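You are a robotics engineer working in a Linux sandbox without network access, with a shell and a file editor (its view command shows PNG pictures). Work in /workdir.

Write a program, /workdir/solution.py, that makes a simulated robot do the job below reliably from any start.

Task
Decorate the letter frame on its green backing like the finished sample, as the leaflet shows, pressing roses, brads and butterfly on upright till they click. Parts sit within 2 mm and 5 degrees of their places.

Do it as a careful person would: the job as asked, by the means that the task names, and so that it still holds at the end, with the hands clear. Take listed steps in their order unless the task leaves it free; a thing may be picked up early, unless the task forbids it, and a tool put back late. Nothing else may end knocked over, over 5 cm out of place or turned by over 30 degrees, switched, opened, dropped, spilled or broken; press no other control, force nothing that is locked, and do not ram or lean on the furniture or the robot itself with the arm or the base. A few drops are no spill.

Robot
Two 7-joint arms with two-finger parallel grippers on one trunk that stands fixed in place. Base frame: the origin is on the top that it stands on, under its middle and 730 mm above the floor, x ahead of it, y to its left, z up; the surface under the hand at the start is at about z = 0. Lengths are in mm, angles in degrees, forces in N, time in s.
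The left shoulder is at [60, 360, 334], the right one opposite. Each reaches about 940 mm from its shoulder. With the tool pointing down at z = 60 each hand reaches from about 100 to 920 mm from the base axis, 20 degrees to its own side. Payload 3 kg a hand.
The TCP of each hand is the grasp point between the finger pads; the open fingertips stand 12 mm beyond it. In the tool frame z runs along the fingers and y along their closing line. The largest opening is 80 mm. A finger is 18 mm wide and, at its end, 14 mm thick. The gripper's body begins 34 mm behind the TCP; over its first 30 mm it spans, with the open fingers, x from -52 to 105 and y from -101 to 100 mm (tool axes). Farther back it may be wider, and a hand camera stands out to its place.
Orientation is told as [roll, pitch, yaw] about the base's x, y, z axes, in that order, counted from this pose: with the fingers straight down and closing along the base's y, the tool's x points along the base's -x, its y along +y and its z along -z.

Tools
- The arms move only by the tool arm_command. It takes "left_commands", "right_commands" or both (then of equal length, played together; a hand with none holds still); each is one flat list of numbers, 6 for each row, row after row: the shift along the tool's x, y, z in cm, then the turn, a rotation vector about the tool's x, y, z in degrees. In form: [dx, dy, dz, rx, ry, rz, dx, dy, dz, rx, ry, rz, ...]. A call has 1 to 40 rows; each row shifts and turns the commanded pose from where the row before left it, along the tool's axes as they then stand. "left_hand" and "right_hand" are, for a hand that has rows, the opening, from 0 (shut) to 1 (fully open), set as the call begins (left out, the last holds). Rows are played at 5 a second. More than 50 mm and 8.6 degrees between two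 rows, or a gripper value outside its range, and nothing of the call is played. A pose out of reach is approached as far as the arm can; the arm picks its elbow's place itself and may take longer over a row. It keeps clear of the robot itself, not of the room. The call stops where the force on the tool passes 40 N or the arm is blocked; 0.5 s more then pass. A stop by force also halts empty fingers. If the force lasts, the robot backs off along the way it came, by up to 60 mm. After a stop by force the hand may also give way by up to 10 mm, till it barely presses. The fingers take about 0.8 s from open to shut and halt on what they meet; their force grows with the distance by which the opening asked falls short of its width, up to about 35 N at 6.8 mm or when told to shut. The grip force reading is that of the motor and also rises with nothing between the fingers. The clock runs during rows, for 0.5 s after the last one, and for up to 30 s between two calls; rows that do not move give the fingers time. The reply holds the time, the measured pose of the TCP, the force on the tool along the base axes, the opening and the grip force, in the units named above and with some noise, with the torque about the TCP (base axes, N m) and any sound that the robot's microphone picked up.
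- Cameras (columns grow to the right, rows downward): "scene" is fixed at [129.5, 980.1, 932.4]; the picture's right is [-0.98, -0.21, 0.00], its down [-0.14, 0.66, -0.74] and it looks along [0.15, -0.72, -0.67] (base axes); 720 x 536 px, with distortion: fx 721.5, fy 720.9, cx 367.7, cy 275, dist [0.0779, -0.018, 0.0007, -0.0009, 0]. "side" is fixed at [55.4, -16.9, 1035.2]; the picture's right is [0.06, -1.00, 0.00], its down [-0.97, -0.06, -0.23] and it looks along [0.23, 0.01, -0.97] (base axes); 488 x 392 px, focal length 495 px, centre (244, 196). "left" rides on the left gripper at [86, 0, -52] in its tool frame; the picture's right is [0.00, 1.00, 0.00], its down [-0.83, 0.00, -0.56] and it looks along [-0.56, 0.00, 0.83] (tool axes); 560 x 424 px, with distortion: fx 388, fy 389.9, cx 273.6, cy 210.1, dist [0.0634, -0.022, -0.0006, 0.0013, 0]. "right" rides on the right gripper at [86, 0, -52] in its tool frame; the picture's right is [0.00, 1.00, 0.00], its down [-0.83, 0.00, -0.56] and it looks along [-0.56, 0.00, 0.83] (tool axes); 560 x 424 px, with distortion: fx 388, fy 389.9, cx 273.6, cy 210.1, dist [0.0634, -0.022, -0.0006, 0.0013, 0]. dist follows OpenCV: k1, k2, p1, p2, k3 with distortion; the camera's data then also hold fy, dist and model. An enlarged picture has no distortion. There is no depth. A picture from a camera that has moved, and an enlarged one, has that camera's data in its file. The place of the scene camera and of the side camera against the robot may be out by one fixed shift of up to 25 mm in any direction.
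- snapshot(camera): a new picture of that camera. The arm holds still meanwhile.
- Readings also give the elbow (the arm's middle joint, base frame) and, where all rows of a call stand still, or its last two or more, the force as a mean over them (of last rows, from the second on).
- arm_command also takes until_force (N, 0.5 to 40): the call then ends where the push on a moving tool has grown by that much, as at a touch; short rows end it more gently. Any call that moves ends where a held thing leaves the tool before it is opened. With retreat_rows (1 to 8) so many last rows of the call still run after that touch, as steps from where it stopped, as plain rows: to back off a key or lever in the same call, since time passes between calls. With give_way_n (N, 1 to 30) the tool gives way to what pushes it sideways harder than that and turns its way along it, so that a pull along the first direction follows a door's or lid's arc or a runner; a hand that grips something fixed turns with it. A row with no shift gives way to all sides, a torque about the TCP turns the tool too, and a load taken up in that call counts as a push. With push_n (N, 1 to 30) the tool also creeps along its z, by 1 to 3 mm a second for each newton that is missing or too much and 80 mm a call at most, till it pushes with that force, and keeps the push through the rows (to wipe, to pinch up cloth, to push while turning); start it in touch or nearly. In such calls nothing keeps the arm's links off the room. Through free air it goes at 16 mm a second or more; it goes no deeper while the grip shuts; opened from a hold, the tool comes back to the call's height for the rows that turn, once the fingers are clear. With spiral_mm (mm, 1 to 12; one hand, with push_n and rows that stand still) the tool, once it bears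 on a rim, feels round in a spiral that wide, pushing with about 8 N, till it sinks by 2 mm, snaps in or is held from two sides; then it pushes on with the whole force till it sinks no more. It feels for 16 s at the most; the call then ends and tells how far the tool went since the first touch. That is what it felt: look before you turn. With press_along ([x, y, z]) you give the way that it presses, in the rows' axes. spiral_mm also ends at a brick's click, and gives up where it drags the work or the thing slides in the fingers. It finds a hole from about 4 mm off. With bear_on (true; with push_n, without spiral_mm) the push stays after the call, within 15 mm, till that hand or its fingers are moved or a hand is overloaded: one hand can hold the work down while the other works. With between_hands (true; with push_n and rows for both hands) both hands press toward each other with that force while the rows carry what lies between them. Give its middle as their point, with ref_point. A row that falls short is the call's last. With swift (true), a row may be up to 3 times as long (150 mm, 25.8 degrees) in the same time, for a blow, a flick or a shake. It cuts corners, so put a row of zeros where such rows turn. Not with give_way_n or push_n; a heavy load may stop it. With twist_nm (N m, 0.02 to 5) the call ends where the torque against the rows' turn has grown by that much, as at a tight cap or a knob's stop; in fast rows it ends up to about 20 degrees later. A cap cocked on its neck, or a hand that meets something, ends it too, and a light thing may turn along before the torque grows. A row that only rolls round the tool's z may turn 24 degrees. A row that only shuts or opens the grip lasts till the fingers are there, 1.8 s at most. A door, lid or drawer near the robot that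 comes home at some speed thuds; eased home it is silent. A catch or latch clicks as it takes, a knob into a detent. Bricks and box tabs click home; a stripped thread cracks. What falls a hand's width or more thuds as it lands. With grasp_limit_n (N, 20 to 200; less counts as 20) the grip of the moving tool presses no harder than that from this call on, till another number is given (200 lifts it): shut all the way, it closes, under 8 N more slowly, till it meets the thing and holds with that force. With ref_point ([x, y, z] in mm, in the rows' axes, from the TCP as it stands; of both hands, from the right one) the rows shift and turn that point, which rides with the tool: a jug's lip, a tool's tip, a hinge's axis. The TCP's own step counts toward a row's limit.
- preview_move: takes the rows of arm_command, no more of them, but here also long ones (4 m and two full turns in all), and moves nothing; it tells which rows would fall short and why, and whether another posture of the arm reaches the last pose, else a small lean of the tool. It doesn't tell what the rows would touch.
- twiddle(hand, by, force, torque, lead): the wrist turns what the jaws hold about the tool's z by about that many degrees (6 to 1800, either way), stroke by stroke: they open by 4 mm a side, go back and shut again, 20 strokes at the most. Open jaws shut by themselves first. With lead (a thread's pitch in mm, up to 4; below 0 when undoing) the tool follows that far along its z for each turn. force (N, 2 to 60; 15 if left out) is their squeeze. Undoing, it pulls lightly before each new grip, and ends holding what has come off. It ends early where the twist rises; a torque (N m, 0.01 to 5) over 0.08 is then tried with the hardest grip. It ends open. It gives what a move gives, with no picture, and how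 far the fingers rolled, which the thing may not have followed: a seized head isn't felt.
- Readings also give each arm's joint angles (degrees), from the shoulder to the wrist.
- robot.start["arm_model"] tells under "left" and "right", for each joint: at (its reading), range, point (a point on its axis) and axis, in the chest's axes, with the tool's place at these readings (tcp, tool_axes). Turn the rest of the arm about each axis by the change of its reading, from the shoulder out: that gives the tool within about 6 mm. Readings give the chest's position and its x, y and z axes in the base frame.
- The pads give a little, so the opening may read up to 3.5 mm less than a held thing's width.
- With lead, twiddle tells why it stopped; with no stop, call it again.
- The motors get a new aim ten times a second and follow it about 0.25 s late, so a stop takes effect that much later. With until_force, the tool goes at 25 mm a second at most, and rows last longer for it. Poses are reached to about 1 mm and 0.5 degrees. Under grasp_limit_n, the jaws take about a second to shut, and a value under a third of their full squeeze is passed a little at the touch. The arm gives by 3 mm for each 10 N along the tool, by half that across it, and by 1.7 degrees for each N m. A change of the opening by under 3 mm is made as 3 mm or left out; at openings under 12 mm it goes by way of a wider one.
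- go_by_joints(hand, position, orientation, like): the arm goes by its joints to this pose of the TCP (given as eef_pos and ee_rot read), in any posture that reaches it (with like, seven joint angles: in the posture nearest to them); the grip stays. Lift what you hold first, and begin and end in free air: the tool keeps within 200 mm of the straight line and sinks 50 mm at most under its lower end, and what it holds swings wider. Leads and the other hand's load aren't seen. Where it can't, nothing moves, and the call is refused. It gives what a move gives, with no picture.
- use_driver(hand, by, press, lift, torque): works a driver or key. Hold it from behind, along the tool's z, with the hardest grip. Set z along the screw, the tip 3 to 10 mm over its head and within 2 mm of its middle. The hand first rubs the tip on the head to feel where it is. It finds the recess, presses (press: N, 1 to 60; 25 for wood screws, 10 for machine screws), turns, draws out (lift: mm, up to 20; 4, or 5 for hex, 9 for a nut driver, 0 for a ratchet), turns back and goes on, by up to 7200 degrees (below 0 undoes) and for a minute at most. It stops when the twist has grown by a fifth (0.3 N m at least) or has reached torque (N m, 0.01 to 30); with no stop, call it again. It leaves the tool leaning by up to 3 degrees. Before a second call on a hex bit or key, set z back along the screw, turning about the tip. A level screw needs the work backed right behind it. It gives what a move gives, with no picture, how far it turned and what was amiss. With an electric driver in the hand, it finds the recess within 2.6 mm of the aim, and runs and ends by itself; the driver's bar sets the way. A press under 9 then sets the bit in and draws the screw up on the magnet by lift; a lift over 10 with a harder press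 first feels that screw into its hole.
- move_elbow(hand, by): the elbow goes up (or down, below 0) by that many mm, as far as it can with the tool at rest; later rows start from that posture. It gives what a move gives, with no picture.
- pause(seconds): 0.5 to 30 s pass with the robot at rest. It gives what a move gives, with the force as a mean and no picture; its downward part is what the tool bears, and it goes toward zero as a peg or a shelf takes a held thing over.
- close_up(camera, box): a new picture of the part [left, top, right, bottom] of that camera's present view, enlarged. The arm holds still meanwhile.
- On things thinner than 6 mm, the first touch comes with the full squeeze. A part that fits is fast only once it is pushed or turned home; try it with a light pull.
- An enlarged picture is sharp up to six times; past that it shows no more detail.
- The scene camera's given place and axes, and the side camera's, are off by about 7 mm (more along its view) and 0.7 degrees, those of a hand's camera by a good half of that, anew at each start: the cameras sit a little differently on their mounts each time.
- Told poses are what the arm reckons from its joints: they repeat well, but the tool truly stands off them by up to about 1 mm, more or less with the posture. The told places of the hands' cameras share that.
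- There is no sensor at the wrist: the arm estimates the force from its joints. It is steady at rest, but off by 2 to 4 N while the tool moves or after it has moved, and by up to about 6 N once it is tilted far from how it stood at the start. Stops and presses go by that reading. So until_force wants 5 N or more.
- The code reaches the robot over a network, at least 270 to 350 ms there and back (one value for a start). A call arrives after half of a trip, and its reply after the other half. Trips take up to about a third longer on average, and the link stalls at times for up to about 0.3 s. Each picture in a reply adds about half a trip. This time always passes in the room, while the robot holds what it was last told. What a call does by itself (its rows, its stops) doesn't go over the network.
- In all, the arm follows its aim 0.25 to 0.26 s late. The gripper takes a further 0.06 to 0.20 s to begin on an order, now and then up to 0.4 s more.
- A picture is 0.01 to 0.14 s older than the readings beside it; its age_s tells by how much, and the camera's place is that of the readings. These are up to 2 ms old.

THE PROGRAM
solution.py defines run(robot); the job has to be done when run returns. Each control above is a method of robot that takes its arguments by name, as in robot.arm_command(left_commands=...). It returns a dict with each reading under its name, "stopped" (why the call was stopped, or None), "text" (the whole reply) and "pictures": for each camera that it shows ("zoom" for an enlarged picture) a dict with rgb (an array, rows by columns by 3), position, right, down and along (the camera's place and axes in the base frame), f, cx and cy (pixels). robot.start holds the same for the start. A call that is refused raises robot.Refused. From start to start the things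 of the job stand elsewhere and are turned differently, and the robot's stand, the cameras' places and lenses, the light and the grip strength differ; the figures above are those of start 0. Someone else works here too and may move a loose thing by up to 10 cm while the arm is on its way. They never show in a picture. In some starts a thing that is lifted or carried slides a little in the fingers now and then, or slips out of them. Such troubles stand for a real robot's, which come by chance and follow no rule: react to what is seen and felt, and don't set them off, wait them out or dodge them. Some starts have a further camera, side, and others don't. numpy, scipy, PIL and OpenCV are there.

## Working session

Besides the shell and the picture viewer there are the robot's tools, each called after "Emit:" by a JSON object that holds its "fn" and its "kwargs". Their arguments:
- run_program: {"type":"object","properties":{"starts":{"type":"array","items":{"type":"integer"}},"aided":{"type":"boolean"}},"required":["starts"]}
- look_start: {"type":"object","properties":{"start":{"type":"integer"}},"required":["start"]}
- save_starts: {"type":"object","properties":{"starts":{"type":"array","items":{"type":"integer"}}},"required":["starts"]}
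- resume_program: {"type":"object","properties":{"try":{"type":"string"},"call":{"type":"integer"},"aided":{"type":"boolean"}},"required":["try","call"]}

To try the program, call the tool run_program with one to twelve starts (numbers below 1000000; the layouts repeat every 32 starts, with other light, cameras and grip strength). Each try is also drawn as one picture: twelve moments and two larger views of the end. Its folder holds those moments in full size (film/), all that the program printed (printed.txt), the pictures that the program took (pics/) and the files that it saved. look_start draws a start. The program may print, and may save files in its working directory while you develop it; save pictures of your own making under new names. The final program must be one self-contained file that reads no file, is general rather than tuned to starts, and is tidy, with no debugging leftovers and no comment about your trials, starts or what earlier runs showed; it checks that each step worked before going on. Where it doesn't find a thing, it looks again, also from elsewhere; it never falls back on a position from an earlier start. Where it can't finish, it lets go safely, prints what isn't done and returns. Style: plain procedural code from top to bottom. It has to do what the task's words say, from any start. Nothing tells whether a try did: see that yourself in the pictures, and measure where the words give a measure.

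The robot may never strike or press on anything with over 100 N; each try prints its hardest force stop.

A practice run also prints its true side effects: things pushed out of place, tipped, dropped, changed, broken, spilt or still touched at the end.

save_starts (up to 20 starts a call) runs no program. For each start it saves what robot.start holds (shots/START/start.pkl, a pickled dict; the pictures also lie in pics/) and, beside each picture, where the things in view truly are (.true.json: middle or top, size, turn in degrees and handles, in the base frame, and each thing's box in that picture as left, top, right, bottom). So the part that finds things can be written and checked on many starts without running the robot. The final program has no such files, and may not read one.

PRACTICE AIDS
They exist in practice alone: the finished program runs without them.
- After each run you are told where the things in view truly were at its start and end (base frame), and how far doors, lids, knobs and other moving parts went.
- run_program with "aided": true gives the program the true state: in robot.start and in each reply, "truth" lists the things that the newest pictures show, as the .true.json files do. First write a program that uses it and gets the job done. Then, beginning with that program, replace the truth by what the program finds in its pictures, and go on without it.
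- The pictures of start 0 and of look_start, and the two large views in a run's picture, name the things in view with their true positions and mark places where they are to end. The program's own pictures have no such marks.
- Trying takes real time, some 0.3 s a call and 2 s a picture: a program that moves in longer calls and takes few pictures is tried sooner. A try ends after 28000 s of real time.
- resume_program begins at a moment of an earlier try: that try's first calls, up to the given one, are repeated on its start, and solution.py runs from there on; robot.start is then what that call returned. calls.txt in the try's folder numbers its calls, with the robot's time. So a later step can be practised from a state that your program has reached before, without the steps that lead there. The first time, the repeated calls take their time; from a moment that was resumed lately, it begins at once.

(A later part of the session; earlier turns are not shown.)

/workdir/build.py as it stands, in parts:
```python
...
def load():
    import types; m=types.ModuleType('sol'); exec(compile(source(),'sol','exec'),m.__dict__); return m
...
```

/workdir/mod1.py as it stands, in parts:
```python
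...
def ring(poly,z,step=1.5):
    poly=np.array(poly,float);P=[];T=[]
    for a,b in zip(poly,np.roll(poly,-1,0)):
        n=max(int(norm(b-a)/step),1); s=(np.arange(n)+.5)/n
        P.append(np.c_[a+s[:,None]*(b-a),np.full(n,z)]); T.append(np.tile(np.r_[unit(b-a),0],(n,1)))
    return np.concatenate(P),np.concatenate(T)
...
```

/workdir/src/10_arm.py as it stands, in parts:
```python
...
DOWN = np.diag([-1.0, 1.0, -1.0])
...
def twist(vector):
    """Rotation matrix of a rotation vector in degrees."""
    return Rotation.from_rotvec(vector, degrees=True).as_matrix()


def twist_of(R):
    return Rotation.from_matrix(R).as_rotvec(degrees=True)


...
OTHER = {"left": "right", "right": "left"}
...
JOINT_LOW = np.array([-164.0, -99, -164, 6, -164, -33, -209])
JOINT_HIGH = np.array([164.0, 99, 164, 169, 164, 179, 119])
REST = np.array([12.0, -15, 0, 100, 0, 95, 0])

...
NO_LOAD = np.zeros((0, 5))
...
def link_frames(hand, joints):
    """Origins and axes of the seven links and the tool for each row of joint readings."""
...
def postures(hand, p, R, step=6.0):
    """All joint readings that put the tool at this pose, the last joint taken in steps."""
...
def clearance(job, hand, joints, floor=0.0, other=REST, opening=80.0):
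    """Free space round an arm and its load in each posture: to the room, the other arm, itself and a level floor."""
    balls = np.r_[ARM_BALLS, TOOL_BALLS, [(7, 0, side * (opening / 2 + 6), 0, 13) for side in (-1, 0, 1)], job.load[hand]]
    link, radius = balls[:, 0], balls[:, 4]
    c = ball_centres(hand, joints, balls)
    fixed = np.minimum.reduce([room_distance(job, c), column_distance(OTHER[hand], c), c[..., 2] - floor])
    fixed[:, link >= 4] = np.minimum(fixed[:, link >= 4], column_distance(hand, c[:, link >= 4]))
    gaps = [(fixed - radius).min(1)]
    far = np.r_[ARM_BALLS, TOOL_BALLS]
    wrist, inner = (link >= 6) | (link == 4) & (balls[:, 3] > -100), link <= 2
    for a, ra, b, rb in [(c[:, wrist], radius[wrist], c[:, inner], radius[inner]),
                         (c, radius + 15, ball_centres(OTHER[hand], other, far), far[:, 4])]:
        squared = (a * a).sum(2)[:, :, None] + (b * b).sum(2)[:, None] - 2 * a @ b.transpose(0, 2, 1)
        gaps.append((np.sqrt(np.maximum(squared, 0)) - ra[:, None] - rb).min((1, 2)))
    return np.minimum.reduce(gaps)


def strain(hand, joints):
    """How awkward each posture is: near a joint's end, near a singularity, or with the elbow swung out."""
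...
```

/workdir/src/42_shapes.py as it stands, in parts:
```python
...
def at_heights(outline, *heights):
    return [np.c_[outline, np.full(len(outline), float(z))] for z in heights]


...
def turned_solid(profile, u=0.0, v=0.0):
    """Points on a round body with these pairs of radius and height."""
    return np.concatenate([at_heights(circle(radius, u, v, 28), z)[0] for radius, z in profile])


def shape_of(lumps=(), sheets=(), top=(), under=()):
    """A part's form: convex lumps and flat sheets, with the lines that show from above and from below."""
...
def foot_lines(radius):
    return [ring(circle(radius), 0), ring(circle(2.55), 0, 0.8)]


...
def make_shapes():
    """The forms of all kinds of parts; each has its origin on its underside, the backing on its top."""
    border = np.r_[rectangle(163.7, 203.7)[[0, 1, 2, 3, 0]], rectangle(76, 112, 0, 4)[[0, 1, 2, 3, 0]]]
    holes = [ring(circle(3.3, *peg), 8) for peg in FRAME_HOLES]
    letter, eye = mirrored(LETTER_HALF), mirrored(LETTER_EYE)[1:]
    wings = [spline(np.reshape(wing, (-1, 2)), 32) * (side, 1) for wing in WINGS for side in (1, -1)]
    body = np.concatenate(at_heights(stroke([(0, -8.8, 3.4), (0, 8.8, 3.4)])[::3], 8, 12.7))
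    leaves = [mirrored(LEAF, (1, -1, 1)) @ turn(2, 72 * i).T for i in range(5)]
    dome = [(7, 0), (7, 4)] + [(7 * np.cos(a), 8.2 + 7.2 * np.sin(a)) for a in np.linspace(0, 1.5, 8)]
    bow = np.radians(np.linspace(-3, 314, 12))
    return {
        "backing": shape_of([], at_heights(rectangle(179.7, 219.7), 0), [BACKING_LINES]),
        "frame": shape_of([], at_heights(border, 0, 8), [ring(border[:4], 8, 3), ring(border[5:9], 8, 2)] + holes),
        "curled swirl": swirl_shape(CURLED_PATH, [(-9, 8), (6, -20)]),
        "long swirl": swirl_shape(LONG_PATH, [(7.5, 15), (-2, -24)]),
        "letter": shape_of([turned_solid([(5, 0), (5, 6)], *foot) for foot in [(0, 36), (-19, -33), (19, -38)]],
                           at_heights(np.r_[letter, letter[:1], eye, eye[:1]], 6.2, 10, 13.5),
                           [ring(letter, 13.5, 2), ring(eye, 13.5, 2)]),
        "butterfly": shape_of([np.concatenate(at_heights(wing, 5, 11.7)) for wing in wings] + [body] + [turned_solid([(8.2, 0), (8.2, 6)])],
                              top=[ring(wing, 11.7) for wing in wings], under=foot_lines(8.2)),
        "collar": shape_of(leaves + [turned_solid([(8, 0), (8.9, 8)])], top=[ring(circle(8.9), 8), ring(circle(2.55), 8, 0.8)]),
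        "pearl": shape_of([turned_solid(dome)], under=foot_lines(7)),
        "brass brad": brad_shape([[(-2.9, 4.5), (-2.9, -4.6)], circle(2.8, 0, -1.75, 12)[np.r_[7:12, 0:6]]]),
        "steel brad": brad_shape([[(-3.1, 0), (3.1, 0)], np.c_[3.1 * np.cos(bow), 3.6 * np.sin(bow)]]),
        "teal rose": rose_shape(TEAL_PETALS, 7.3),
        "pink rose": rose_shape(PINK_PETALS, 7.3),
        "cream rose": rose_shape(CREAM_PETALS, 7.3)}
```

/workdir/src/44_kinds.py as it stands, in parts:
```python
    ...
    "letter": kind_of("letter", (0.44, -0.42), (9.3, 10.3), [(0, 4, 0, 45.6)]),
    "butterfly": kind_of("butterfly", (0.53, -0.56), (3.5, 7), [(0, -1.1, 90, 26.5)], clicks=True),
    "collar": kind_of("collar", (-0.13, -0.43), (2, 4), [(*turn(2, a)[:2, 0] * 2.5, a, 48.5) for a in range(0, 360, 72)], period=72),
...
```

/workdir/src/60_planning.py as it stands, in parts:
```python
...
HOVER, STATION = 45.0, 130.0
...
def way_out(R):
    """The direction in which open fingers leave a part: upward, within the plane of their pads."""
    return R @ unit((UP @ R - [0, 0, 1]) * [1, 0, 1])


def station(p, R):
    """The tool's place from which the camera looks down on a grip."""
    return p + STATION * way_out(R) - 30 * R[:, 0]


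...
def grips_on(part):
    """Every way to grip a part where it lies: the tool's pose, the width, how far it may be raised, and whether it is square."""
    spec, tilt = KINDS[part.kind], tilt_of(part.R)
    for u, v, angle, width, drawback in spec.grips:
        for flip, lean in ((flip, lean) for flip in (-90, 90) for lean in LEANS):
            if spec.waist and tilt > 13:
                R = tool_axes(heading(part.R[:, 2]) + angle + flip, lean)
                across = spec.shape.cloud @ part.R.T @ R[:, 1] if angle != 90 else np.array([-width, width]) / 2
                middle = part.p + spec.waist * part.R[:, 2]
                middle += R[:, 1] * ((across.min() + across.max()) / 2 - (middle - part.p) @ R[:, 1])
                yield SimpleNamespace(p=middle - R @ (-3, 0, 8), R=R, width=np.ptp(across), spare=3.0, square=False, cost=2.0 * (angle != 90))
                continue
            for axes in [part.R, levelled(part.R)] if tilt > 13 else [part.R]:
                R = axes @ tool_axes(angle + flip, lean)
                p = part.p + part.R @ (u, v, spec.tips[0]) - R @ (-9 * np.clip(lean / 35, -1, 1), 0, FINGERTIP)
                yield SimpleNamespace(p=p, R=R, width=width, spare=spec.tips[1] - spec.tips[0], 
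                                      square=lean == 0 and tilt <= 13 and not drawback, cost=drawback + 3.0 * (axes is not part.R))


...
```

```bash
cd /workdir; cp -r src src_old4
python3 - <<'EOF'
import re
def sub(f,a,b,n=1):
    s=open(f).read(); assert s.count(a)>=1,(f,a); open(f,'w').write(s.replace(a,b) if n==0 else s.replace(a,b,n))
f='src/10_arm.py'
sub(f,'REST = np.array([12.0, -15, 0, 100, 0, 95, 0])','REST = np.array([0.0, -28, 0, 105, 0, 103, 0])')
sub(f,'(c, radius + 15, ball_centres','(c, radius + 30, ball_centres')
f='src/42_shapes.py'
sub(f,'''shape_of([np.concatenate(at_heights(wing, 5, 11.7)) for wing in wings] + [body] + [turned_solid([(8.2, 0), (8.2, 6)])],
                              top=[ring(wing, 11.7) for wing in wings], under=foot_lines(8.2)),''',
'''shape_of([np.concatenate(at_heights(wing, 5, 11.2)) for wing in wings] + [body, turned_solid([(8.2, 0), (8.2, 6)])],
                              top=[ring(0.94 * wing + 0.06 * wing.mean(0), 11.3) for wing in wings], under=foot_lines(8.2)),''')
f='src/44_kinds.py'
sub(f,'(0.53, -0.56), (3.5, 7)','(0.53, -0.56), (6.3, 7.5)')
f='src/60_planning.py'
sub(f,'return p + STATION * way_out(R) - 30 * R[:, 0]','return p + STATION * way_out(R) - 15 * R[:, 0]')
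sub(f,'spare=spec.tips[1] - spec.tips[0], \n','spare=spec.tips[1] - spec.tips[0],\n')
EOF
cat > src/20_motion.py <<'EOF'
# ---------------------------------------------------------------- moving

CRUISE_FLOOR = 44.0
STILL = [0.0] * 6


class Setback(Exception):
    """A step did not come off; the caller looks again and tries anew."""


def pose(job, hand):
    """The tool's measured place and axes."""
    turned = Rotation.from_euler("xyz", job.now[hand + "_ee_rot"], degrees=True).as_matrix()
    return job.now[hand + "_eef_pos"] + job.bias[hand], turned @ DOWN


def joints_now(job, hand):
    return np.array(job.now[hand + "_joint angles"], float)


def opening_now(job, hand):
    return job.now[hand + "_opening"]


def forget(job, part):
    job.loose = [other for other in job.loose if other is not part]


def lose(job, part, where):
    """Notes that a part is no longer where it was, and where to look for it first."""
    forget(job, part)
    job.lost_at = np.r_[where[:2], 0]


def command(job, hand, control, **arguments):
    """Runs a control of the robot, listens for a click, and notices if the held part has gone."""
    try:
        job.now = control(**arguments)
    except job.robot.Refused as refusal:
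        raise Setback(f"the arm refused a move: {refusal}") from None
    stopped, part = job.now["stopped"], job.held
    job.clicked |= any(line.startswith("heard") and ("snap" in line or "click" in line) for line in job.now["text"].splitlines())
    if stopped or norm(pose(job, hand)[0] - job.aim[hand][0]) > 8:
        job.aim[hand] = pose(job, hand)
    if part and hand == job.hand:
        pinched = part.grip - opening_now(job, hand)
        if "left the tool" in str(stopped) or pinched > 5 or pinched > 0.5 and job.now[hand + "_finger_force"] < 1:
            job.held, job.load[hand] = None, NO_LOAD
            lose(job, part, pose(job, hand)[0])
            raise Setback(f"the {part.kind} has slipped out of the fingers")
    return stopped


def play(job, hand, rows, opening=None, **options):
    """One arm_command for one hand; gives the reason if it was stopped."""
    options[hand + "_commands"] = [float(v) for row in rows for v in row]
    if opening is not None:
        options[hand + "_hand"] = float(np.clip(opening / 80, 0, 1))
    return command(job, hand, job.robot.arm_command, **options)


def slide(job, hand, legs, rest=0, **options):
    """Moves the tool along straight legs, each given by the place and axes at its end and a speed."""
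    rows = []
    for p, R, speed in legs:
        p0, R0 = job.aim[hand]
        spin = twist_of(R0.T @ R)
        count = int(np.ceil(max(norm(p - p0) / (0.2 * speed), norm(spin) / 8, 1)))
        rows += [np.r_[(R0 @ twist(spin * i / count)).T @ (p - p0) / count / 10, spin / count] for i in range(count)]
        job.aim[hand] = (p, R)
    return play(job, hand, rows + [STILL] * rest, **options)


def move(job, hand, p, R, **options):
    """A straight move through free air that has to arrive."""
    if slide(job, hand, [(p, R, 150)], 1, **options) or norm(pose(job, hand)[0] - p) > 4:
        raise Setback("the arm did not get to its place")


def between(a, b, step=4.0):
    return np.linspace(a, b, int(abs(b - a).max() / step) + 2)


def way_is_free(job, hand, a, b, needed):
    return clearance(job, hand, between(a, b), CRUISE_FLOOR - needed, joints_now(job, OTHER[hand])).min() >= needed


def find_way(job, hand, start, goal, roundabout):
    """Postures to pass through from start to goal, all clear of the room and the robot."""
    other = joints_now(job, OTHER[hand])
    most = clearance(job, hand, np.array([start, goal]), 0, other).min()
    for needed in (min(20, most - 2), min(8, most - 5)):
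        if not roundabout and way_is_free(job, hand, start, goal, needed):
            return [goal]
        share = job.random.uniform(0, 1, (600, 1))
        vias = start + share * (goal - start) + job.random.normal(0, 1, (600, 7)) * job.random.uniform(3, 35, (600, 1))
        vias += job.random.uniform(0, 1, (600, 1)) ** 2 * (REST - vias) * [1, 1, 1, 1, 0, 1, 0]
        vias = np.clip(vias, JOINT_LOW + 8, JOINT_HIGH - 8)
        vias = vias[clearance(job, hand, vias, CRUISE_FLOOR, other) > (70 if roundabout else 25)]
        vias = vias[np.argsort(norm(vias - start, axis=1) + norm(vias - goal, axis=1))][:120]
        outward, inward = [], []
        for via in vias:
            leaves, arrives = way_is_free(job, hand, start, via, needed), way_is_free(job, hand, via, goal, needed)
            if leaves and arrives:
                return [via, goal]
            if leaves or arrives:
                (outward if leaves else inward).append(via)
        for a in outward[:6]:
            for b in inward[:6]:
                if way_is_free(job, hand, a, b, needed):
                    return [a, b, goal]
    raise Setback("there is no free way for the arm")


def swing(job, hand, goal, target=None, roundabout=False):
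    """Takes the arm by its joints to a posture, in legs short enough to keep to the checked way."""
    stops = [joints_now(job, hand)]
    for corner in find_way(job, hand, stops[0], goal, roundabout):
        stops += list(between(stops[-1], corner, 75.0)[1:])
    origins, axes = link_frames(hand, np.array(stops))
    for i in range(1, len(stops)):
        p, R = target if target and i == len(stops) - 1 else (origins[i, 7], axes[i, 7])
        angles = Rotation.from_matrix(R @ DOWN).as_euler("xyz", degrees=True)
        before = job.now
        try:
            stopped = command(job, hand, job.robot.go_by_joints, hand=hand, position=(p - job.bias[hand]).tolist(),
                              orientation=angles.tolist(), like=stops[i].tolist())
        except Setback:
            if roundabout or job.now is not before:
                raise
            return swing(job, hand, goal, target, True)
        if stopped or norm(pose(job, hand)[0] - p) > 8:
            raise Setback("the arm was stopped on its way")
        job.aim[hand] = (p, R)


def park(job, hand):
    if abs(joints_now(job, hand) - REST).max() > 5:
        swing(job, hand, REST)


def best_posture(job, hand, p, R, near, floor=0.0, pull=1.0, opening=80.0):
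    """The easiest posture for a tool pose, with a liking for those near a given one; and its cost."""
    J = postures(hand, p, R)
    if not len(J):
        return None, np.inf
    free = clearance(job, hand, J, floor, opening=opening)
    cost = strain(hand, J) + 6 * np.maximum(1 - free / 25, 0) ** 2 + 8 * np.maximum(3 - free, 0)
    cost += pull * (norm(J - near, axis=1) / 150) ** 2
    return J[np.argmin(cost)], cost.min()


def go_to(job, hand, p, R, posture):
    """Takes the tool through free air to a pose, after getting the other arm out of the way."""
    park(job, OTHER[hand])
    job.hand = hand
    swing(job, hand, posture, (p, R))
    play(job, hand, [STILL])
EOF
```

```text
(no output)
```

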